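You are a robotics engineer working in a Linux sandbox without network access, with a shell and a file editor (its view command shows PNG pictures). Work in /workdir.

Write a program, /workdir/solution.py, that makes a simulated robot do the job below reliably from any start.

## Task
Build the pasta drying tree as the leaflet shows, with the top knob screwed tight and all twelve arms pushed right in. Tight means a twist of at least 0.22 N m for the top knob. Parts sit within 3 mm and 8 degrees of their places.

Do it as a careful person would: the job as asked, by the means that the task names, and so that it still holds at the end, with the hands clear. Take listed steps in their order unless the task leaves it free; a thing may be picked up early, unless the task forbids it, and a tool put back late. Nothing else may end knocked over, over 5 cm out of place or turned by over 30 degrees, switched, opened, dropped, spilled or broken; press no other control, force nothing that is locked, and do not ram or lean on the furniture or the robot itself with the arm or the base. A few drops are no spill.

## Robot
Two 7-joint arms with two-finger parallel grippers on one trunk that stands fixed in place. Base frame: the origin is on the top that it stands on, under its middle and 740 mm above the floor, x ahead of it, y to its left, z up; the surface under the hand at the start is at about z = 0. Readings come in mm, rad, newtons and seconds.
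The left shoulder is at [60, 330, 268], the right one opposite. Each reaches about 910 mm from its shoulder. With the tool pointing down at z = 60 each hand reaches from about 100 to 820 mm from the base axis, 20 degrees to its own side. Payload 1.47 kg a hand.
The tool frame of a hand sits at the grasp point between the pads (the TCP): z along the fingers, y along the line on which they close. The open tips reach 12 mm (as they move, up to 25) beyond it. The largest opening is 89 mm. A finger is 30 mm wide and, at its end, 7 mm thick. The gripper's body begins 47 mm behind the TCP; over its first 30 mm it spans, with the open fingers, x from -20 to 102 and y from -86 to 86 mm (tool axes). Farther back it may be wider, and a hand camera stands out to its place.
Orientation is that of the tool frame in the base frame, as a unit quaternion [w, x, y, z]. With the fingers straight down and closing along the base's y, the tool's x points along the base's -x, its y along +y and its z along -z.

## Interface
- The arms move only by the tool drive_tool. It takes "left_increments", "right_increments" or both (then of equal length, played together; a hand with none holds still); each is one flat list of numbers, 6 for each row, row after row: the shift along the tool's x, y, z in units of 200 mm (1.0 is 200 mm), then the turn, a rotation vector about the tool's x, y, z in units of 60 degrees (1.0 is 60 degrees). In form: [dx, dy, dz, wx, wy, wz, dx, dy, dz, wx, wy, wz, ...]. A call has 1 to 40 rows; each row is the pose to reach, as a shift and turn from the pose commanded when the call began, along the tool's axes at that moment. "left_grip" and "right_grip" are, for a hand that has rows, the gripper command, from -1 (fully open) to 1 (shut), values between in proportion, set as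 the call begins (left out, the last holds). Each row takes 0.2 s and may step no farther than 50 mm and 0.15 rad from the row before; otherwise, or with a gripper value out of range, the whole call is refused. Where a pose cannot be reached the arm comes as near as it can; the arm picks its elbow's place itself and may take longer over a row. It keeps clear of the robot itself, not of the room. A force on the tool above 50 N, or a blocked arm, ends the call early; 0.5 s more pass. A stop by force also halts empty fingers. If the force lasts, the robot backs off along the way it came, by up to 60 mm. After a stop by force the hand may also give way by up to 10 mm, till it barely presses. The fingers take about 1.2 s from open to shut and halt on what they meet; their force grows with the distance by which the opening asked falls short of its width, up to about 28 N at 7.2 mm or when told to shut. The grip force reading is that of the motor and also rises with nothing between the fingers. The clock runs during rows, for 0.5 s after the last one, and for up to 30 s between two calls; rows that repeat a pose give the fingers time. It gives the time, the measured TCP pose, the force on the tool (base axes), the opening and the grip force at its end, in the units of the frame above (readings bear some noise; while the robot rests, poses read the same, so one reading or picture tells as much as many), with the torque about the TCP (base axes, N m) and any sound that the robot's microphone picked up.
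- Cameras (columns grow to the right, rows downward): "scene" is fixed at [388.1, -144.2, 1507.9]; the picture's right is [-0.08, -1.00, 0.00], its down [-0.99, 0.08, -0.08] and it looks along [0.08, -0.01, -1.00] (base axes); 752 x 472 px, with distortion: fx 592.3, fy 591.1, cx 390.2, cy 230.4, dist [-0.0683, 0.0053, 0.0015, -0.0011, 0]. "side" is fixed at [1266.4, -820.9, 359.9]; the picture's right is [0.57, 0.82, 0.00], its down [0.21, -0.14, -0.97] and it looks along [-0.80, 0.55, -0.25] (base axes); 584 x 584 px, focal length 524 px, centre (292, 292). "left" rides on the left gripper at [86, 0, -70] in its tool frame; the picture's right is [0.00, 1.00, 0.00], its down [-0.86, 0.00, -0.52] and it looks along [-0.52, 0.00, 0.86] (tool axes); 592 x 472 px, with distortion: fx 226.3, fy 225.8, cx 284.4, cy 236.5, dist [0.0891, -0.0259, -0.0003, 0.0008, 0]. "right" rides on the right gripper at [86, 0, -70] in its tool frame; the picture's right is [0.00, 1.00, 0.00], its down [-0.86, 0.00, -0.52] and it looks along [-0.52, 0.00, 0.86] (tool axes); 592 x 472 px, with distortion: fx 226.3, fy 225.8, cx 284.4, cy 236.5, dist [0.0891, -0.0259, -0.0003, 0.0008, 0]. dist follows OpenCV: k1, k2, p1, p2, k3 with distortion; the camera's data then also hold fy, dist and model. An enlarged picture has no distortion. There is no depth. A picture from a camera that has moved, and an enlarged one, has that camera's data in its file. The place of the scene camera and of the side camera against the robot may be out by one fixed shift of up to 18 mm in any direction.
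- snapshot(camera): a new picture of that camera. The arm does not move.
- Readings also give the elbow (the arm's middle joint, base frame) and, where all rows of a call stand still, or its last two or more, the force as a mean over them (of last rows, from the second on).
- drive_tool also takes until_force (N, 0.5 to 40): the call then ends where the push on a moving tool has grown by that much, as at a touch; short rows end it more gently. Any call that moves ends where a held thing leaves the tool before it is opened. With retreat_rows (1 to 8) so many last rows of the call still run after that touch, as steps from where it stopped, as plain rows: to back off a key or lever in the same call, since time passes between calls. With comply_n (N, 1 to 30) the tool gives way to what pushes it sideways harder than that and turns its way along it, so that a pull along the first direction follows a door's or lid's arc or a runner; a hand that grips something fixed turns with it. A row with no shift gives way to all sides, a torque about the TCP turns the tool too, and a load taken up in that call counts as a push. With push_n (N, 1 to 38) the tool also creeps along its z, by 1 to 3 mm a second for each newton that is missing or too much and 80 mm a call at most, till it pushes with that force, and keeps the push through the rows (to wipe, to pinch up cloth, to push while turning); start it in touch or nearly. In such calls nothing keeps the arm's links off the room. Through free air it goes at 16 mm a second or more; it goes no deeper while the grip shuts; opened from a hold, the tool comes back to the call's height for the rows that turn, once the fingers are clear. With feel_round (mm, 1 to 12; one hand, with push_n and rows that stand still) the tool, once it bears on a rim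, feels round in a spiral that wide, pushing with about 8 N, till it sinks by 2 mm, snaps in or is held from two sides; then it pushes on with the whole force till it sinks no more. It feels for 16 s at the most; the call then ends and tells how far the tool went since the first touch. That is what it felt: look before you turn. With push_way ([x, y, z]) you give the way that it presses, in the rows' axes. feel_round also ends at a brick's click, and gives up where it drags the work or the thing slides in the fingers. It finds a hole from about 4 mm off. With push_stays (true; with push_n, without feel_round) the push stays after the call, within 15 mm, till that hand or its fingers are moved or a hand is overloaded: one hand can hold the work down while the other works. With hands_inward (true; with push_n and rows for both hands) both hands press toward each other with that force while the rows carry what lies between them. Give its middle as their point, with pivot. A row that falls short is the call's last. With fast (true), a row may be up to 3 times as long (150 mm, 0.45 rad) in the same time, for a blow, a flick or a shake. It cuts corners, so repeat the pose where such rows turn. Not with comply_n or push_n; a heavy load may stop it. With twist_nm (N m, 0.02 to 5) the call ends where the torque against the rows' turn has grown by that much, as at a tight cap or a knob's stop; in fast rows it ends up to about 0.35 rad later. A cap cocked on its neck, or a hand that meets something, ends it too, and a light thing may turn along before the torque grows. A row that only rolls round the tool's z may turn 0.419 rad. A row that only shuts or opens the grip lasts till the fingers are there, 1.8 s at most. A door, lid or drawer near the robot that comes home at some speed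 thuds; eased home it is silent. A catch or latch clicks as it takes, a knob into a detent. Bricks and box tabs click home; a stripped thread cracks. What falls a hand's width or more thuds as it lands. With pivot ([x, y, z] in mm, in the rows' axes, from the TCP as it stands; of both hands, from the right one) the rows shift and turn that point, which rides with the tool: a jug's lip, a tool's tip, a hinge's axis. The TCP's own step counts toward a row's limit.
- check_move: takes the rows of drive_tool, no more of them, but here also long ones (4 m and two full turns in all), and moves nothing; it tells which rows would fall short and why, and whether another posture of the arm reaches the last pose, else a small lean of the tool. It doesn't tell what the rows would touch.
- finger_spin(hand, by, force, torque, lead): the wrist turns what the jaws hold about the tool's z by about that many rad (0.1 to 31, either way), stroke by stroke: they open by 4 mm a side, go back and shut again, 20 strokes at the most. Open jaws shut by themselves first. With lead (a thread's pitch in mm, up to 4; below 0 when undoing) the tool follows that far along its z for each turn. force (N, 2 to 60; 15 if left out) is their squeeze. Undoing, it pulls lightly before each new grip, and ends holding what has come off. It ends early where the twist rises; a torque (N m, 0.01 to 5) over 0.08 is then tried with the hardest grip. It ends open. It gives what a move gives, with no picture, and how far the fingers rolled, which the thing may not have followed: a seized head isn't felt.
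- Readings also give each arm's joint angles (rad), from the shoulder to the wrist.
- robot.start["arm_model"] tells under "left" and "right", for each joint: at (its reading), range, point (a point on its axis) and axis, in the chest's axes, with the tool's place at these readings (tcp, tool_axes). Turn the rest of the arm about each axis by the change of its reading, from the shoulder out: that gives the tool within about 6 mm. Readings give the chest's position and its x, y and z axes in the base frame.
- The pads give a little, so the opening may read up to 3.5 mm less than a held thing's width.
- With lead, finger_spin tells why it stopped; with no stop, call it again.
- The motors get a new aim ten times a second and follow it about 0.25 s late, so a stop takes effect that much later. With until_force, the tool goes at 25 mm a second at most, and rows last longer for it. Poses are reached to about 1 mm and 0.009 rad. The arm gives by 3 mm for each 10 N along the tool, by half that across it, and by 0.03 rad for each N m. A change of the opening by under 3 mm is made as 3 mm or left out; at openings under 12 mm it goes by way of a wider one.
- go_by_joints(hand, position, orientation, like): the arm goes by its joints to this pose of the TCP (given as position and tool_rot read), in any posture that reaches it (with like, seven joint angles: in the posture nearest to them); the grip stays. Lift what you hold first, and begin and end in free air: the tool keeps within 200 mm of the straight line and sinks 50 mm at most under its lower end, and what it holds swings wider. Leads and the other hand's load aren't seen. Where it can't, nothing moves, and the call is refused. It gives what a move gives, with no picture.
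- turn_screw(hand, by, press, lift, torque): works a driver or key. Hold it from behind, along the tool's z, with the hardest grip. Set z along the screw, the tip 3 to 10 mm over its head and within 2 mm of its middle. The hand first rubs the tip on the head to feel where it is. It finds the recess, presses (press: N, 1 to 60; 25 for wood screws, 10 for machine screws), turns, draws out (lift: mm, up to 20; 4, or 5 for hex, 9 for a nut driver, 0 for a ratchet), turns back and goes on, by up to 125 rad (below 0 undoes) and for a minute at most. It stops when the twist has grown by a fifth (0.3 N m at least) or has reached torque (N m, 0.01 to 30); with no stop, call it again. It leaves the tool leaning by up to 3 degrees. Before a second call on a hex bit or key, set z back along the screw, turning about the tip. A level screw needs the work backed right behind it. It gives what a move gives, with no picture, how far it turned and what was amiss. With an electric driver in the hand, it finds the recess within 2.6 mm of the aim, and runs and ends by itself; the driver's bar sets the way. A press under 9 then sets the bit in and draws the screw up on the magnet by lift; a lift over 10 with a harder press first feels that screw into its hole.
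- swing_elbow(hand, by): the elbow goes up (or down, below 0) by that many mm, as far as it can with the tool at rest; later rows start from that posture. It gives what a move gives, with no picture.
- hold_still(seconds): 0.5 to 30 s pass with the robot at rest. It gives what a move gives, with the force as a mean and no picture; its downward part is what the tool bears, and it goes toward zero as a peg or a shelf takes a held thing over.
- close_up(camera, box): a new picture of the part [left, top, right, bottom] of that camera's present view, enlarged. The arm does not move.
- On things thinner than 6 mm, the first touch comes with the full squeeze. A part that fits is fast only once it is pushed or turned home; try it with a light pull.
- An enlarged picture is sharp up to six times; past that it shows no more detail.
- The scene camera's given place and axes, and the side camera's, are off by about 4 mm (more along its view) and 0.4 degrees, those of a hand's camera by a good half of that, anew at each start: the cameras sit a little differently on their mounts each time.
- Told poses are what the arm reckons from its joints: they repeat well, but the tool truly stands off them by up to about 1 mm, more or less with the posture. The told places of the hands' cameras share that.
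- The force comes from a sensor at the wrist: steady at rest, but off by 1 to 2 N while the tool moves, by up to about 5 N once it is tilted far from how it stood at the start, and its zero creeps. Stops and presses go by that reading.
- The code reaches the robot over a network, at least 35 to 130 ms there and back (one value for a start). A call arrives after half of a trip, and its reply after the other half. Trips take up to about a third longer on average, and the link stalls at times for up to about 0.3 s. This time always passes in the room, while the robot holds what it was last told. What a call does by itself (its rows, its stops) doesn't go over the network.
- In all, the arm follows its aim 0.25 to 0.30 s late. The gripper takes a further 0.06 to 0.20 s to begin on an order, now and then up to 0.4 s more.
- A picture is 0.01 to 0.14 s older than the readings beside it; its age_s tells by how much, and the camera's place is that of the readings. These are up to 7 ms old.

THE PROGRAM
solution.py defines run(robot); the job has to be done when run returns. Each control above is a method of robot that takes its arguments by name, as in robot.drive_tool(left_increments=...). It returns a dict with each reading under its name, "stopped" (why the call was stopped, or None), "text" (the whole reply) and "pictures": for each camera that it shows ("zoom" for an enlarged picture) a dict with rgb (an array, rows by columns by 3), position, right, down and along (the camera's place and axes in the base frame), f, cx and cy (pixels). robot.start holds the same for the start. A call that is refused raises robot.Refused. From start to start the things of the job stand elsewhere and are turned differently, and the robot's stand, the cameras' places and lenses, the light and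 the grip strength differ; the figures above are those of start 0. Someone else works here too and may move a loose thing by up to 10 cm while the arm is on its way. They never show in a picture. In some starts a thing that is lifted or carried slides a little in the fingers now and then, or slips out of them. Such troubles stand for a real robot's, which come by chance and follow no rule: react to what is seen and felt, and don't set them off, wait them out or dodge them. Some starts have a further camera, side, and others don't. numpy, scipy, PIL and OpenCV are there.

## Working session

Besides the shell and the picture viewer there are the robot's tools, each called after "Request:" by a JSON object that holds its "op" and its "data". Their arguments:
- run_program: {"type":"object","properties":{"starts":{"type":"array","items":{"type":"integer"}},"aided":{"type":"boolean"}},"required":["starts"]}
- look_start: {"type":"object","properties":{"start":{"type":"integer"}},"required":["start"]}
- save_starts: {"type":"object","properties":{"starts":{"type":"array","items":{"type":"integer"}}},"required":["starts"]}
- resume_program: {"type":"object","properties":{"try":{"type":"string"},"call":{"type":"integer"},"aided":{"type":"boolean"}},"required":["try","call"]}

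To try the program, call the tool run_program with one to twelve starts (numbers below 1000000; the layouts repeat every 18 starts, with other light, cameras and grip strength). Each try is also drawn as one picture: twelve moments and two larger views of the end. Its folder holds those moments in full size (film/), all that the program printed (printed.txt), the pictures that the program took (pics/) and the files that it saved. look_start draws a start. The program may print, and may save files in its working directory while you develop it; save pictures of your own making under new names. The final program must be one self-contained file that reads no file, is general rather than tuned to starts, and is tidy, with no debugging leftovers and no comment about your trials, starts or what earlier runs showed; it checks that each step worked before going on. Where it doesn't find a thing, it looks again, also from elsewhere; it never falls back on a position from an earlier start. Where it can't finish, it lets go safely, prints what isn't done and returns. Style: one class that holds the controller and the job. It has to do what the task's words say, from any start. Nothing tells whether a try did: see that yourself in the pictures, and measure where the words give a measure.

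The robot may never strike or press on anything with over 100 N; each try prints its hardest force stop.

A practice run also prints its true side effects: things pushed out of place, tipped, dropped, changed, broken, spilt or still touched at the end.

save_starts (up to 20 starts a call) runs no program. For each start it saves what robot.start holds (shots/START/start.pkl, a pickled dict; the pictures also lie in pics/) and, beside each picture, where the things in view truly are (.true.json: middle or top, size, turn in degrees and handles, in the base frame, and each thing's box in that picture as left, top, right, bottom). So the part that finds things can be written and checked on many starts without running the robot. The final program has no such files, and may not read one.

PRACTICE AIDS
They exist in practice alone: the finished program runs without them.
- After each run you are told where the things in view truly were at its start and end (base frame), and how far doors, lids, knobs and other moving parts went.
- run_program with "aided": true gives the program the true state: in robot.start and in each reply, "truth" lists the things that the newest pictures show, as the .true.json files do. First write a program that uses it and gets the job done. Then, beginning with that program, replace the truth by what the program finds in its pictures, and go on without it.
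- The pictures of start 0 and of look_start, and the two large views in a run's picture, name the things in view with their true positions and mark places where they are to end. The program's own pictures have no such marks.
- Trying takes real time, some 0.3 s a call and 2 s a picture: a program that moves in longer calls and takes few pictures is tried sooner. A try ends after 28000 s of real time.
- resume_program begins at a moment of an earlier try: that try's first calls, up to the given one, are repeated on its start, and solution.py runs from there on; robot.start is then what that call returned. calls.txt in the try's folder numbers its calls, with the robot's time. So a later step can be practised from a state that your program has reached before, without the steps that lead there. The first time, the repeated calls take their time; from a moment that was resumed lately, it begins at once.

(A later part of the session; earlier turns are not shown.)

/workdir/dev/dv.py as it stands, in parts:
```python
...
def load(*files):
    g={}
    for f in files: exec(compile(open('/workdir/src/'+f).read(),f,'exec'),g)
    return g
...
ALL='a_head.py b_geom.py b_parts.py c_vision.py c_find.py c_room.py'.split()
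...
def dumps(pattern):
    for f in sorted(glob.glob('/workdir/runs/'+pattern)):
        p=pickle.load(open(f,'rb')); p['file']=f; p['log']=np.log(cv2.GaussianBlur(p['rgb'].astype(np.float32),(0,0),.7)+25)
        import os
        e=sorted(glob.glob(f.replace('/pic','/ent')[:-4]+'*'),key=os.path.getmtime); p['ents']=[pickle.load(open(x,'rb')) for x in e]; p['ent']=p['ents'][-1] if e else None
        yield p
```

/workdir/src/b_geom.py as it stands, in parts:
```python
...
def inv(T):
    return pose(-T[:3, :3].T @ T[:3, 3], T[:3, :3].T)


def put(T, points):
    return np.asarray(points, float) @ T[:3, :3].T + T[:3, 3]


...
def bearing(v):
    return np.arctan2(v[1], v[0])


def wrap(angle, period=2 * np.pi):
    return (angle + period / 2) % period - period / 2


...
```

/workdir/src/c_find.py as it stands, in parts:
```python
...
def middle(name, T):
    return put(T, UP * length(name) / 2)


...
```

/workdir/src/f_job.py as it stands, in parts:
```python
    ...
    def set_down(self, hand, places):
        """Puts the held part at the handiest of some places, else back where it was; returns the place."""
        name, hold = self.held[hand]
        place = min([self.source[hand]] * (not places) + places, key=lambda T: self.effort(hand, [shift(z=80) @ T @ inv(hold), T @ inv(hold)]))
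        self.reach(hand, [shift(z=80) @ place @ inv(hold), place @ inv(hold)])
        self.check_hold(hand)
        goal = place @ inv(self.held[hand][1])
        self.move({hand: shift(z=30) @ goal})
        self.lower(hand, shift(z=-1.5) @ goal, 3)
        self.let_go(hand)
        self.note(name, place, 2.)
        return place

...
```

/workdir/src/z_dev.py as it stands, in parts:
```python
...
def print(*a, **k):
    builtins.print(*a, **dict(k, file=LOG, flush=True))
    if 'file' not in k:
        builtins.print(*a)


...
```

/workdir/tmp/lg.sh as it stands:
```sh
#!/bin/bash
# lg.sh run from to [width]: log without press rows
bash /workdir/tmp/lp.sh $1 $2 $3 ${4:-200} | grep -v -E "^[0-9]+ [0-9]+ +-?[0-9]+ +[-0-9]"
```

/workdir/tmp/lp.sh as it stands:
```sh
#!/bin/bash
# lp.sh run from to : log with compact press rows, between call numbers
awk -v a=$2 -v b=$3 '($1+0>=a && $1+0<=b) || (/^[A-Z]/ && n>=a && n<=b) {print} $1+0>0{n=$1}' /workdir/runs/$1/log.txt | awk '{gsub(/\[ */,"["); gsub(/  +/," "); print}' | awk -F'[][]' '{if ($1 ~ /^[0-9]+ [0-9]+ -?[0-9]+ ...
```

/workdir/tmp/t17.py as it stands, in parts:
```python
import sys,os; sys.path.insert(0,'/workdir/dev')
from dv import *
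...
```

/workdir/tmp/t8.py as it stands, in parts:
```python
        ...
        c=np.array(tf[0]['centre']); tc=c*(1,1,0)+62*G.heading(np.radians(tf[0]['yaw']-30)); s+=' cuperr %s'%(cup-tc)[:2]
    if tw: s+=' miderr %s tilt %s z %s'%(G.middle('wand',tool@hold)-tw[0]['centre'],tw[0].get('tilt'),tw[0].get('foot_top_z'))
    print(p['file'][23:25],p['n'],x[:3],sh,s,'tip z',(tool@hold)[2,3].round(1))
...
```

View /workdir/tmp/r.png

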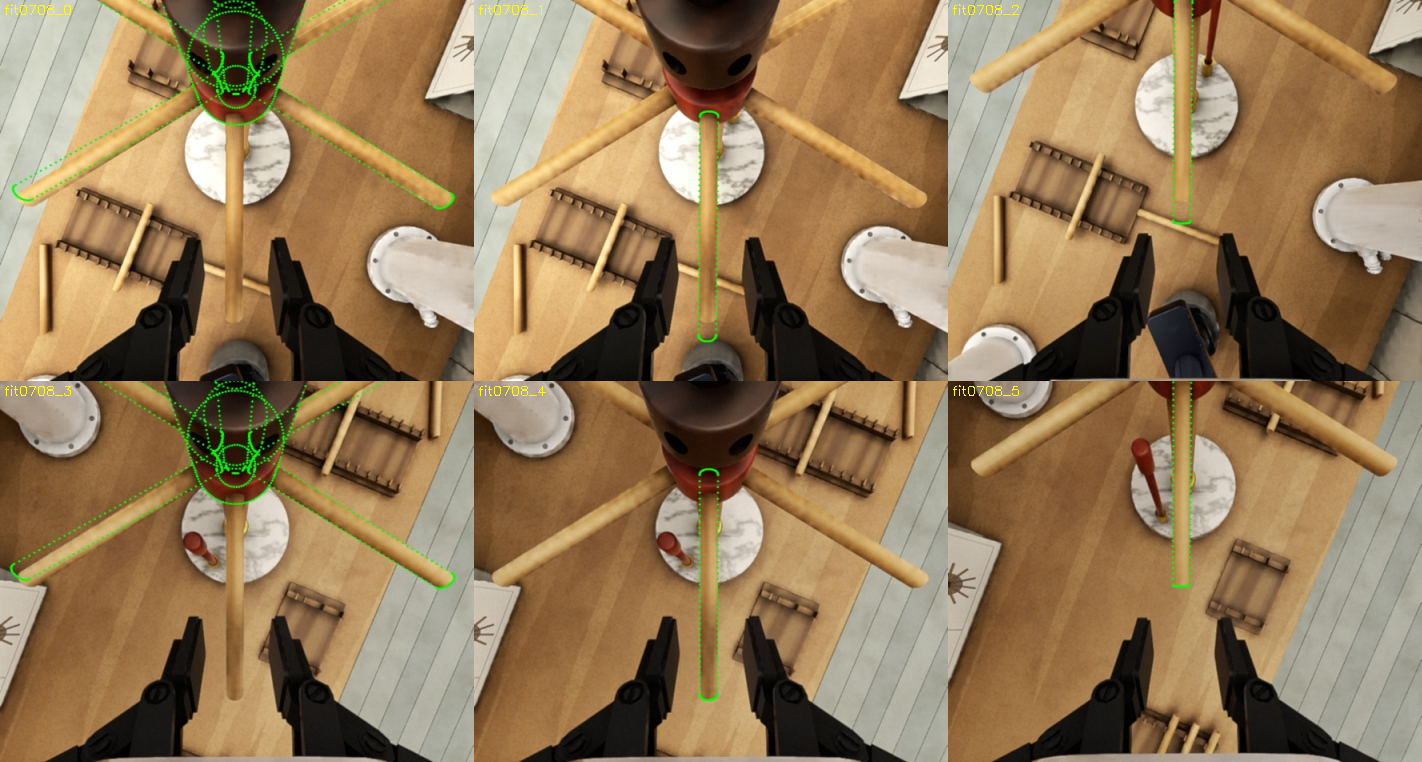

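```bash
cd /workdir; bash tmp/lg.sh 027_start63 0 42 170 | cut -c1-150; bash tmp/lg.sh 027_start63 297 1400 170 | grep -E "locate|inspect|pressed|Could|pair|hold|take|measure|fetch|turned" | cut -c1-140
```

```text
0 0 == look for the parts cpu 1 real 0
1 2 ! drive_tool head pan, tilt: [-0.293, 1.164]
2 2 calibrate left [1.49 2. 1.99] [1.]
3 2 calibrate right [-0.8 -0.98 6.29] [1.]
5 4 ! drive_tool head pan, tilt: [-0.293, 1.164]
8 7 ! drive_tool head pan, tilt: [-0.293, 1.164]
9 7 glance [340. -290. 0.] right 1.38
10 18 ! go_by_joints head pan, tilt: [-0.293, 1.164]
11 20 ! go_by_joints head pan, tilt: [-0.293, 1.164]
Could not look for the parts: the right hand found no way
11 20 == look for the parts cpu 21 real 92
11 20 glance [340. 70. 0.] right 0.67
Could not look for the parts: the right hand found no way
11 20 == look for the parts cpu 36 real 145
11 20 glance [340. -560. 0.] right 1.73
Could not look for the parts: the right hand found no way
11 20 == look for the parts cpu 54 real 177
11 20 glance [360. 320. 0.] left 0.4
12 52 ! go_by_joints head pan, tilt: [-0.293, 1.164]
14 54 ! drive_tool head pan, tilt: [-0.293, 1.164]
16 54 found [('arm', 0.97), ('arm', 0.94), ('arm', 0.92), ('arm', 0.92), ('arm', 0.94), ('arm', 0.77), ('knob', 0.92)]
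16 54 glance [170. -100. 0.] left 0.79
17 61 ! go_by_joints head pan, tilt: [-0.293, 1.164]
18 63 ! go_by_joints head pan, tilt: [-0.293, 1.164]
20 65 ! drive_tool head pan, tilt: [-0.293, 1.164]
22 65 found [('foot', 0.96), ('post', 0.81), ('cherry', 0.81), ('walnut', 1.0), ('wand', 0.8), ('arm', 0.84), ('arm', 0.94), ('arm', 0.98), ('spacer',
22 65 glance [-100. 60. 0.] left 1.74
23 74 ! go_by_joints head pan, tilt: [-0.293, 1.164]
25 76 ! drive_tool head pan, tilt: [-0.293, 1.164]
27 76 found [('foot', 0.91), ('spacer', 0.8), ('knob', 0.92)]
27 76 glance [-20. 610. 0.] left 1.81
28 82 ! go_by_joints head pan, tilt: [-0.293, 1.164]
29 84 ! go_by_joints head pan, tilt: [-0.293, 1.164]
31 87 ! drive_tool head pan, tilt: [-0.293, 1.164]
33 87 found []
33 87 glance [300. -630. 0.] right 2.23
34 92 ! go_by_joints head pan, tilt: [-0.293, 1.164]
35 94 ! go_by_joints head pan, tilt: [-0.293, 1.164]
36 96 ! go_by_joints head pan, tilt: [-0.293, 1.164]
37 97 ! go_by_joints head pan, tilt: [-0.293, 1.164]
38 99 ! go_by_joints head pan, tilt: [-0.293, 1.164]
40 100 ! drive_tool head pan, tilt: [-0.293, 1.164]
42 100 found [('arm', 0.91), ('arm', 0.99), ('arm', 0.96), ('arm', 0.96), ('arm', 0.74), ('arm', 0.97)]
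42 100 loose [('arm', [174.0, -414.0, 22.0], 0.7), ('arm', [215.0, 213.0, 22.0], 0.95), ('arm', [250.0, 212.0, 22.0], 0.92), ('arm', [269.0, -438.0, 6
42 100 == stand the foot cpu 78 real 296
42 100 site [340. -280. 0.] 5.75 4.27 [inf inf inf 3.7 1.6 0.9 0.4 0.4 0.9 1.1 1.5 1.9 inf inf inf]
42 100 site [300. -260. 0.] 6.48 4.16 [inf inf inf 12. 5.1 2.3 1.1 0.7 0.5 1. 1.2 3.4 inf inf inf]
42 100 site [360. 400. 0.] 8.27 4.11 [inf inf 4.2 1.8 1.2 0.8 0.9 1.2 inf inf inf inf inf inf inf]
42 100 site [260. -240. 0.] 7.29 4.05 [inf inf inf inf inf 5.1 3.2 2.1 1.3 0.9 1. 2.4 inf inf inf]
42 100 site [160. 0. 0.] 10.73 4.99 [inf inf 1.7 2.5 4.1 5.8 5.1 5.7 4.1 2.8 1.9 inf inf inf 4.2]
42 100 site [160. -80. 0.] inf 3.84 [inf 1.2 2.3 5.6 inf inf 15.2 3.6 3. 2.7 inf inf inf 3.8 5.4]
42 100 site [160. -40. 0.] 12.71 4.91 [inf 3.2 1.7 3.4 6.2 10.5 7.8 3.1 3.2 1.9 inf inf inf inf 2.1]
42 100 site [160. 40. 0.] 11.53 5.08 [inf inf inf 1.6 3.3 3.2 4.9 10.4 6.4 3.6 2. 3.4 inf inf inf]
42 100 fetch walnut [('left', 2.6), ('right', 2.4)]
Could not push in 8 arms: an arm did not go into its hole
Could not push in 8 arms: an arm did not go into its hole
Could not push in 6 arms: an arm did not go into its hole
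Could not push in 6 arms: an arm did not go into its hole
Could not push in 6 arms: the right hand did not get hold of the arm
Could not push in 6 arms: the right hand did not get hold of the arm
Could not push in 6 arms: the right hand did not get hold of the arm
Could not push in 6 arms: the right hand did not get hold of the arm
Could not push in 6 arms: the right hand did not get hold of the arm
Not done: push in 6 arms
297 568 pair 11 -65 0.55
297 568 fetch_arm left left [359.81 212.15 22. ] [3.7, 3.9, 4.1, 3.3, 2.2, 2.6]
302 574 measure arm [359.09 215.08 22. ] [90.13 0. ] [0.89, 0.61] (0.91, 21.2, 0.2) True
306 582 take left arm [1.74 -0.37 -1.65] 11.9
308 584 fetch_arm right right [174.13 -414.26 22. ] [4.9]
317 596 measure arm [170.24 -408.23 6. ] [78.48 0. ] [0.57, 0.84] (0.85, 5.4, 0.6) True
317 596 fetch_arm right right [269.15 -437.66 6. ] [18.8, 13.1, 13.3, 13.6, 14.0]
322 603 measure arm [268.37 -446.29 21.12] [72.6 0.32] [0.8, 0.6, 0.94] (0.94, 21.1, 0.3) True
322 603 fetch_arm right right [268.37 -446.29 21.12] [1.2]
327 609 measure arm [268.55 -445.15 22. ] [72.65 0. ] [0.79, 0.71] (0.8, 21.4, -0.4) True
330 616 take right arm [-0.14 0.12 -1.12] 11.9
349 639 hold left arm 0.9 0.94 [0.25 0. 0.28 -0.15 -0.9 0. ] tip [-0.74 0.17 1.51] 
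349 639 locate left [0.34 1.29 0.02] [0.04 0.01 3.37] [0.98 0.9 ]
350 639 hold right arm 0.88 0.86 [-0.01 -0.07 0.64 0.17 -0.25 -0. ] tip [-0.28 -0.25 0.99] 
350 639 locate right [-0.88 1.18 -0.29] [0.11 0.06 3.43] [0.99 0.88]
388 678 locate left [0.63 0.25 -0.07] [-0.16 -0.33 0. ] [0.88]
388 678 inspect left [13.49 -1.93 0.49] [0.8 0.89 0.88 0.75]
388 678 locate right [-0.69 -0.3 -0.3 ] [-0.02 0.34 0. ] [0.84]
388 678 inspect right [15.92 1.84 1.08] [0.92 0.84 0.76 0.92]
412 706 pressed [16.68 6.42] 23.1 [-0.18 2.3 ]
421 714 locate left [-0.27 -0.25 -0.03] [-0.19 -0.28 -0. ] [0.91]
421 714 inspect left [12.97 -1.22 1.78] [0.8 0.92 0.86 0.6 ]
421 714 locate right [-1.46 -0.37 -0.27] [0.02 0.33 -0.01] [0.81]
421 714 inspect right [12.75 -0.46 2.18] [0.86 0.81 0.68 0.9 ]
422 715 pair 9 -122 1.71
422 715 fetch_arm left left [250.41 212.34 22. ] [2.0, 1.9, 1.9, 2.3, 2.6]
427 722 measure arm [250.63 215.06 21. ] [90.05 0.17] [0.77, 0.55, 0.91] (0.91, 21.0, 0.2) True
431 729 take left arm [1.88 0.55 -2.7 ] 11.9
433 731 fetch_arm right right [340.56 -458.86 6. ] [20.3, 15.0, 14.4, 16.0, 16.8]
438 737 measure arm [336.54 -467.11 20.68] [72.56 0.21] [0.75, 0.62, 0.87] (0.87, 20.7, 0.2) True
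438 737 fetch_arm right right [336.54 -467.11 20.68] [19.5, 0.8]
442 742 measure arm [337.1 -465.87 22. ] [72.68 0. ] [0.77, 0.7] (0.79, 21.4, -0.6) True
446 749 take right arm [1.17 -0.19 -1.86] 11.9
457 765 hold left arm 0.94 0.95 [0.42 -0. -0.22 0.34 0.14 -0. ] tip [0.57 -0.37 -0.4 ] 
457 765 locate left [0.38 -0.85 0.37] [0.33 0.55 1.5 ] [0.92 0.91 0. 0.94]
458 765 hold right arm 0.84 0.87 [0.35 -0.22 3.88 -0.58 -0.48 0. ] tip [-0.17 0.42 4.55] 
458 765 locate right [0.19 0.05 -0.53] [-0.21 0.37 1.67] [0.97 0. 1. 0.84]
502 810 locate left [0.27 -0.45 0.02] [-0.2 0.37 0.3 ] [0.9 0.73 0.88]
502 810 inspect left [16.73 0.86 -0.53] [0.88 0.92 0.82 0.4 ]
502 810 locate right [-0.42 1.03 -0.44] [0.33 0.4 0.35] [0.87 0.96 1. ]
502 810 inspect right [13.41 -0.73 -0.04] [0.9 0.84 0.79 0.95]
526 838 pressed [14.59 8.62] 23.21 [39.54 40.55]
542 852 locate left [0.26 -0.97 -0.19] [-0.2 0.02 -0.17] [0.89 0.77 0.58]
542 852 inspect left [13.38 1.55 0.63] [0.9 0.91 0.85 0.4 ]
542 852 locate right [-0.18 0.41 -0.7 ] [0.15 0.47 -0.03] [0.89 0.96 1. ]
542 852 inspect right [12.94 -2.37 0.53] [0.83 0.84 0.78 0.95]
549 863 locate left [1.36 0.23 -0.44] [-0.64 -0.26 0.69] [0.93 0.44 0. 0.94 0.91]
550 863 locate right [-0.92 0.52 -0.33] [-0.58 0.41 0.18] [0.91 0. 0.85 0.76 0.76]
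556 875 turned [-20. -36.17] [-2.5 4.7 0.7] [2.3 -3.8 0.3]
557 877 turned [-20. -20.42] [-0.3 3.3 0.3] [-0.6 -4.2 0.3]
560 880 locate left [0.18 -1.14 -0.3 ] [-0.09 -0.2 -3.14] [0.92 0.38 0. 0.75 1. ]
561 880 locate right [-0.38 -0.89 -0.33] [-0.21 0.33 -4. ] [0.88 0. 0.29 0.94 0.71]
562 882 pair 1 -23 1.38
562 882 fetch_arm left left [286.66 212.28 22. ] [2.4, 1.8, 2.0, 2.5]
569 892 measure arm [286.92 207.96 6. ] [89.93 0. ] [0.82, 0.85] (0.91, 21.1, -0.2) True
569 892 fetch_arm left left [322.67 212.47 22. ] [1.4, 1.1]
572 894 measure arm [322.36 215.2 20.89] [89.97 0.15] [0.73, 0.64, 0.91] (0.91, 20.9, 0.1) True
576 901 take left arm [1.54 0.56 -2.78] 11.9
578 904 fetch_arm right right [412.25 -482.28 6. ] [16.2]
582 909 measure arm [406.27 -487.43 22. ] [72.49 0. ] [0.92, 0.54] (0.93, 20.9, -0.5) True
582 909 fetch_arm right right [406.27 -487.43 22. ] [1.5]
586 914 measure arm [406.09 -487.37 22. ] [72.72 0. ] [0.92, 0.61] (0.92, 21.9, 0.2) True
589 920 take right arm [0.15 0.01 -1.42] 11.9
599 934 hold left arm 0.94 0.96 [0.65 0.11 -0.15 0.14 -0.32 0. ] tip [0.3 -0.04 0.28] 
599 934 locate left [-0.59 0.66 -0.55] [0.33 -0.99 1.27] [0.97 0.98 0. 0. 0.88 0.94]
600 934 hold right arm 0.88 0.94 [-0.71 -0.01 3.67 0.05 0.44 0. ] tip [-0.24 -0.06 3.04] 
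600 934 locate right [-0.58 -0.34 -0.25] [-0.76 0.19 -0.46] [0.88 0. 0.18 0.94 0. 0.88]
686 1029 hold left arm 0.7 0.78 [0.91 0.11 -0.28 0.05 -1.18 0. ] tip [-0.4 0.06 1.33] 
694 1042 hold right arm 0.76 0.76 [0.03 0.04 -1.4 -0.49 -0.29 0. ] tip [-0.29 0.57 -0.99] 
Could not push in 8 arms: an arm did not go into its hole
698 1050 pair 1 -23 1.39
698 1050 fetch_arm left left [322.36 215.2 22. ] [1.4, 0.8]
701 1052 measure arm [322.02 215.17 22. ] [-90. 0.] [0.77, 0.59] (0.8, 21.2, 0.0) True
705 1059 take left arm [1.77 0.38 -1.41] 11.5
707 1062 fetch_arm right right [406.09 -487.37 22. ] [1.2]
710 1064 measure arm [405.82 -487.86 22. ] [-107.62 0. ] [0.91, 0.61] (0.91, 21.9, -0.1) True
714 1072 take right arm [1.56 -0.3 -3.14] 11.5
725 1088 hold left arm 0.82 0.95 [0.59 -0.03 1.26 -0.64 -0.35 0. ] tip [0.21 0.66 1.75] 
725 1088 locate left [0.06 0.37 -0.51] [0.52 -1.42 -3.82] [0.87 0.93 0. 0. 0.92 0.81]
726 1088 hold right arm 0.82 0.95 [0.49 -0.01 2.48 0.2 -0.36 0. ] tip [0.09 -0.23 2.98] SLID
726 1088 locate right [-0.19 -0.59 -0.23] [-0.37 0.52 -5.75] [0.88 0.05 0.32 0.91 0. 0.95]
831 1203 hold right arm 0.62 0.7 [-0.29 0.14 -2.76 -0.08 0.29 0. ] tip [0.04 0.23 -3.16] SLID
Could not push in 8 arms: an arm did not go into its hole
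835 1211 pair 1 -28 1.25
835 1211 fetch_arm right right [405.82 -487.86 22. ] [1.3]
838 1213 measure arm [405.12 -487.88 22. ] [-107.38 0. ] [0.91, 0.77] (0.91, 21.9, -0.1) True
842 1221 take right arm [1.18 -0.6 -2.55] 11.5
852 1234 locate left [0.73 0.2 -0.78] [0.32 -0.07 1.65] [0.89 0.39 0.64 0.23 0.88]
853 1234 hold right arm 0.83 0.94 [-0.24 -0.01 3.64 0.16 -0.85 0. ] tip [-1.18 -0.18 4.81] SLID
853 1234 locate right [-0.08 -0.36 -0.15] [-0.96 -0.33 1.26] [0.97 0. 0.3 0.92 0. 0.94]
891 1276 locate left [-0.04 0.29 -0.92] [0.46 -1.22 -1.14] [0.64 0.47 0.97 0.96 0.84]
891 1276 inspect left [15.53 -1.73 1.63] [0.91 0.8 0.71 0.75]
891 1276 locate right [0.31 -0.21 -0.53] [-0.65 0.76 -1.29] [0.55 0.82 0.48 0.58 0.95]
891 1276 inspect right [13.28 -0.01 1.31] [0.85 0.66 0.93 0.95]
913 1302 pressed [11.45 10.73] 22.18 [40.4 42.32]
929 1317 locate left [0.21 0.39 -0.79] [0.5 -0.05 0.81] [0.91 0.34 0.95 0.52 0.89]
929 1317 inspect left [12.79 0.47 -1.17] [0.89 0.87 0.76 0.8 ]
929 1317 locate right [-0.26 -0.71 -0.48] [-1.08 -0.07 0.29] [0.85 0.81 0.24 0.94 0.08]
929 1317 inspect right [13.47 -0.93 0.4 ] [0.9 0.7 0.78 0.82]
930 1318 pair 0 -57 0.72
930 1318 fetch_arm left left [214.56 212.59 22. ] [1.7, 2.1]
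934 1323 measure arm [214.37 215.28 20.88] [90.1 -0.33] [0.8, 0.68, 0.97] (0.97, 20.9, -0.3) True
938 1330 take left arm [1.48 0.39 -2.7 ] 11.5
940 1332 fetch_arm right right [438.35 225.29 22. ] [3.9]
946 1342 measure arm [436.87 227.87 6. ] [101.35 0. ] [0.47, 0.85] (0.88, 5.4, -0.9) True
946 1342 fetch_arm right right [436.87 227.87 6. ] [14.8]
950 1346 measure arm [437.01 227.43 6. ] [101.15 0. ] [0.52, 0.77] (0.84, 6.8, 1.7) True
953 1353 take right arm [0.27 -0.98 -1.1 ] 11.9
957 1358 hold right arm 0.9 0.87 [0.23 0.05 -0.29 -0.03 -0.32 0. ] tip [0.13 0.06 0.12] 
961 1366 fetch_arm right right [286.92 207.96 6. ] [13.8]
964 1368 measure arm [285.5 214.51 20.95] [89.8 0.13] [0.85, 0.55, 0.95] (0.95, 20.9, 0.1) True
964 1368 fetch_arm right right [285.5 214.51 20.95] [1.7]
968 1372 measure arm [285.52 214.57 22. ] [89.9 0. ] [0.87, 0.57] (0.93, 21.0, -0.3) True
971 1379 take right arm [0.2 0.02 -0.69] 11.5
981 1397 hold left arm 0.77 0.79 [0.32 -0.01 0.58 -0.29 -0.01 -0. ] tip [0.3 0.31 0.6 ] 
981 1397 locate left [0.7 1.14 -0.78] [0.17 0.35 0.53] [0.92 0.4 0.25 0.56 0.77 0.52 0. 0.77]
982 1397 hold right arm 0.66 0.87 [-0.73 0.08 4.66 -0.03 0.59 0. ] tip [-0.11 0.12 3.84] SLID
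982 1397 locate right [-0.18 0.45 -0.53] [-0. -0.52 0. ] [0.86 0. 0.5 0.36 0.83 0.3 0.83 0.87]
1078 1504 hold right arm 0.7 0.78 [1.09 -0.14 0.18 -0.09 -1.08 -0. ] tip [-0.16 -0.04 1.67] 
Could not push in 6 arms: an arm did not go into its hole
1082 1511 pair 0 -57 0.72
1082 1511 fetch_arm right right [405.12 -487.88 22. ] [1.4]
1085 1513 measure arm [404.15 -489.31 22. ] [-107.46 0. ] [0.92, 0.59] (0.93, 21.2, 0.5) True
1089 1521 take right arm [1.27 -0.29 -3.31] 11.5
1100 1534 locate left [-0.28 -0.17 -0.57] [0.49 -0.33 1.59] [0.86 0.42 0.5 0.71 0.66 0.47 0.05]
1101 1534 hold right arm 0.68 0.83 [8.06 0.46 4.34 -0.05 -8.61 0. ] tip [-2.39 0.52 15.48] SLID
1101 1534 locate right [-0.82 -0.94 -0.72] [-0.63 -0.75 0.82] [0.91 0. 0.46 0.75 0.44 0.3 0.81 0.89]
1231 1678 hold right arm 0.77 0.78 [-2.35 -0.24 -6.08 -0.21 2.13 0. ] tip [0.54 0.05 -8.99] 
Could not push in 6 arms: an arm did not go into its hole
1235 1685 pair 0 -56 0.74
1235 1685 fetch_arm right right [404.15 -489.31 22. ] [1.7]
1238 1687 measure arm [402.33 -495.46 22. ] [-107.78 0. ] [0.87, 0.53] (0.88, 21.7, 0.3) True
1242 1694 take right arm [1.37 0.21 -2.32] 18.9
Could not push in 6 arms: the right hand did not get hold of the arm
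1251 1704 pair 0 -56 0.74
1251 1704 fetch_arm right right [401.35 -495.91 6. ] [17.7]
1256 1713 measure arm [401.56 -496.12 22. ] [72.05 0. ] [0.86, 0.52] (0.93, 20.9, -0.1) True
1256 1713 fetch_arm right right [401.56 -496.12 22. ] [2.3]
1260 1718 measure arm [401.8 -495.46 22. ] [72.29 0. ] [0.89, 0.67] (0.91, 21.4, -0.5) True
1264 1725 take right arm [0.86 -0.4 -2.85] 18.9
Could not push in 6 arms: the right hand did not get hold of the arm
1273 1735 pair 0 -56 0.74
1273 1735 fetch_arm right right [400.43 -493.7 22. ] [3.5]
1277 1743 measure arm [401.27 -494.93 22. ] [72.11 0. ] [0.88, 0.72] (0.89, 21.3, -0.6) True
1281 1751 take right arm [1.19 -0.1 -2.08] 18.9
Could not push in 6 arms: the right hand did not get hold of the arm
1290 1760 pair 0 -56 0.74
1290 1760 fetch_arm right right [398.59 -493.12 22. ] [5.1]
1295 1769 measure arm [400.64 -494.65 22. ] [72.01 0. ] [0.89, 0.69] (0.89, 21.5, -0.3) True
1299 1776 take right arm [1.14 -0.12 -2. ] 18.9
Could not push in 6 arms: the right hand did not get hold of the arm
1308 1786 pair 0 -56 0.74
1308 1786 fetch_arm right right [398.97 -493.77 6. ] [16.2]
1315 1804 measure arm [399.72 -495.48 20.66] [71.78 -0.08] [0.75, 0.54, 0.88] (0.88, 20.7, -0.1) True
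1315 1804 fetch_arm right right [399.72 -495.48 20.66] [1.3]
1319 1809 measure arm [400.1 -494.84 22. ] [71.95 0. ] [0.87, 0.59] (0.9, 13.4, 1.3) True
1323 1817 take right arm [0.86 0.38 -2.27] 18.9
Could not push in 6 arms: the right hand did not get hold of the arm
```

```bash
cd /workdir; cat > tmp/t18.py <<'EOF'
import sys,os; sys.path.insert(0,'/workdir/dev')
from dv import *
from types import SimpleNamespace as NS
G=NS(**load(*ALL))
for run in sys.argv[1:]:
  print(run)
  for p in dumps(f'{run}/pic[01]*.pkl'):
    if p['by']!='check_hold' or p['held'][0]!='arm': continue
    prior=p['tool']@p['held'][1]; post=[e for e in p['ents'] if len(e)==1 and e[0][0]['solids'][0][1]==150]
    if not post: continue
    post=post[0][0][1]
    A=[t for t in p['truth'] if 'arm' in t['name']]
    if not A: continue
    t=min(A,key=lambda t:np.linalg.norm(t['centre']-G.middle('arm',prior)))
    d=lambda T:(G.put(G.inv(T),t['centre'])-(0,0,75)).round(1)
    if np.abs(d(prior)).max()>15: print(p['n'],p['hand'],'not listed'); continue
    print(p['n'],p['hand'],'true-prior',d(prior),'true-post',d(post),'tilt',t.get('tilt'),t.get('foot_top_z'),np.degrees([prior[2,2],post[2,2]]).round(1),'yaw',np.degrees(G.wrap(t['yaw']*G.DEG-G.bearing(prior[:3,2]),np.pi)).round(1))
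EOF
python3 tmp/t18.py 027_start63 027_start59 027_start71 027_start55
```

```text
027_start63
349 left true-prior [0.6 0.4 0.4] true-post [ 0.6  0.6 -0. ] tilt 6 [233.0, 248.0] [0.4 0.5] yaw 0.2
350 right true-prior [-0.7 -0.7  0.7] true-post [-0.6 -0.4  0.7] tilt 5 [235.0, 248.0] [0.2 0.2] yaw 0.5
457 left not listed
458 right true-prior [ 0.4 -0.1 -0.3] true-post [ 0.3 -0.  -0.2] tilt 5 [235.0, 248.0] [-0.1 -0.1] yaw -0.5
599 left true-prior [ 0.9  2.3 -0.8] true-post [ 0.8  2.  -0.7] tilt 8 [235.0, 249.0] [-0.1 -0.2] yaw 0.5
600 right true-prior [-0.9 -0.1  0.7] true-post [-0.9  0.2  0.7] tilt 5 [234.0, 248.0] [0.2 0.2] yaw 0.2
686 left true-prior [ 0.4  0.5 -0. ] true-post [ 0.4  0.6 -0.2] tilt 8 [96.0, 111.0] [-0.1 -0. ] yaw 0.2
694 right true-prior [-0.4 -0.5  0.9] true-post [-0.8 -0.4  0.6] tilt 6 [95.0, 109.0] [-0. -0.] yaw -0.5
725 left true-prior [ 0.3  1.3 -1.3] true-post [ 0.   1.  -1.3] tilt 11 [235.0, 250.0] [-0.1 -0.1] yaw -0.5
726 right true-prior [-0.9  0.3 -0.2] true-post [-0.8  2.4  1.4] tilt 11 [232.0, 247.0] [0.3 0.6] yaw 0.2
831 right true-prior [0.1 2.1 1.4] true-post [-0.1 -0.3 -0.1] tilt 11 [97.0, 111.0] [-0.  -0.3] yaw -0.0
853 right true-prior [-0.5 -1.2  0.1] true-post [-0.4  2.4  1.6] tilt 11 [230.0, 246.0] [0.2 1.1] yaw 0.1
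957 right true-prior [ 0.7 -1.  -0.3] true-post [ 0.6 -1.  -0.2] tilt 6 [95.0, 108.0] [0. 0.] yaw -0.0
981 left not listed
982 right true-prior [ 0.1 -1.1 -0.2] true-post [0.  3.  1.6] tilt 11 [283.0, 297.0] [ 0.4 -0.2] yaw -0.1
1078 right true-prior [-0.2  3.1  1.8] true-post [-0.1  3.2  1.8] tilt 11 [98.0, 113.0] [-0.  0.] yaw -0.4
1101 right true-prior [ 0.3 -1.4  0.4] true-post [-0.2  0.9  7.2] tilt 12 [277.0, 295.0] [0.1 8.7] yaw -0.7
1231 right true-prior [-0.3  1.5  6.8] true-post [-0.4  1.5  6.8] tilt 14 [86.0, 120.0] [-0.1 -0.1] yaw -0.5
027_start59
296 left true-prior [ 1.4 -0.1 -0.1] true-post [ 1.4 -0.  -0.2] tilt 5 [235.0, 248.0] [0.2 0.2] yaw -0.4
297 right true-prior [-0.2 -0.4 -0.3] true-post [ 0.2 -0.2  0. ] tilt 5 [232.0, 246.0] [-0.4 -0.5] yaw -0.1
388 left true-prior [-0.4 -0.3  0.6] true-post [-0.8 -0.9  1.3] tilt 7 [92.0, 112.0] [-0.  -0.1] yaw 0.0
398 right true-prior [-0.7  0.7  1.8] true-post [-0.9  0.8  1.5] tilt 6 [95.0, 109.0] [-0.1 -0. ] yaw -0.1
428 left true-prior [ 0.8 -0.2 -0.1] true-post [ 0.8 -0.1 -0.2] tilt 11 [232.0, 247.0] [-0.2 -0.2] yaw 0.1
429 right true-prior [ 0.1 -0.4 -0.8] true-post [ 0.3 -0.5 -0.9] tilt 12 [233.0, 248.0] [0.2 0.2] yaw -0.0
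542 left true-prior [-0.2  0.7  0.1] true-post [-0.   0.7  0.1] tilt 7 [235.0, 249.0] [0.2 0.2] yaw 0.3
543 right true-prior [ 0.2 -0.9 -0.2] true-post [ 0.1 -0.8 -0. ] tilt 12 [234.0, 249.0] [0.1 0.1] yaw -0.4
667 left not listed
668 right true-prior [ 0.2  0.2 -0.8] true-post [ 0.1  0.  -0.5] tilt 11 [234.0, 248.0] [0.1 0.1] yaw -0.5
027_start71
458 left true-prior [-0.1 -0.8 -0.3] true-post [ 0.2 -0.5 -0.2] tilt 6 [233.0, 246.0] [0.1 0.1] yaw 0.8
459 right true-prior [0.7 0.  0.3] true-post [0.6 0.1 0.3] tilt 5 [234.0, 248.0] [0.3 0.3] yaw -0.4
582 left true-prior [ 0.7  0.4 -0. ] true-post [ 0.6  0.5 -0.3] tilt 6 [233.0, 248.0] [-0.5 -0.5] yaw -0.2
583 right true-prior [-0.4  0.1 -0.4] true-post [-0.9 -0.1 -0.2] tilt 6 [235.0, 249.0] [-0.3 -0.3] yaw 0.2
714 left true-prior [ 0.4  0.2 -0.9] true-post [ 0.4  0.6 -0.4] tilt 7 [235.0, 248.0] [0.2 0.1] yaw 0.4
715 right true-prior [-0.4  0.1 -0.2] true-post [-0.4  0.3 -0.3] tilt 7 [236.0, 250.0] [-0.4 -0.4] yaw 0.1
839 left not listed
840 right true-prior [-0.1  0.3  0.3] true-post [-0.3  0.3  0.2] tilt 10 [283.0, 298.0] [0.2 0.2] yaw 0.4
1009 right true-prior [ 0.   0.4 -0. ] true-post [-0.3  0.2  0.1] tilt 169 [95.0, 109.0] [-0. -0.] yaw -0.4
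1043 left not listed
1044 right true-prior [ 0.1 -0.2 -0.6] true-post [-0.  -0.1 -0.6] tilt 169 [282.0, 297.0] [0.2 0.2] yaw -0.1
027_start55
418 left not listed
419 right true-prior [-1.1 -0.3 -0.1] true-post [-0.7 -0.3 -0.1] tilt 6 [234.0, 249.0] [0.5 0.5] yaw 0.3
505 left not listed
512 right true-prior [-0.3  0.6 -0.8] true-post [-0.6  0.8 -1.3] tilt 7 [95.0, 108.0] [-0.  0.] yaw -0.1
546 left not listed
547 right true-prior [-0.7 -0.5  0.8] true-post [-0.4 -0.5  0.7] tilt 11 [234.0, 250.0] [-0.3 -0.3] yaw 0.1
709 left true-prior [-0.6 -0.9  0.1] true-post [-0.7 -0.7  0. ] tilt 7 [80.0, 93.0] [-0.1 -0.1] yaw 0.0
715 right true-prior [-0.1  0.5 -0.2] true-post [-0.3  0.6 -0.4] tilt 10 [80.0, 94.0] [0.1 0.2] yaw 0.0
```

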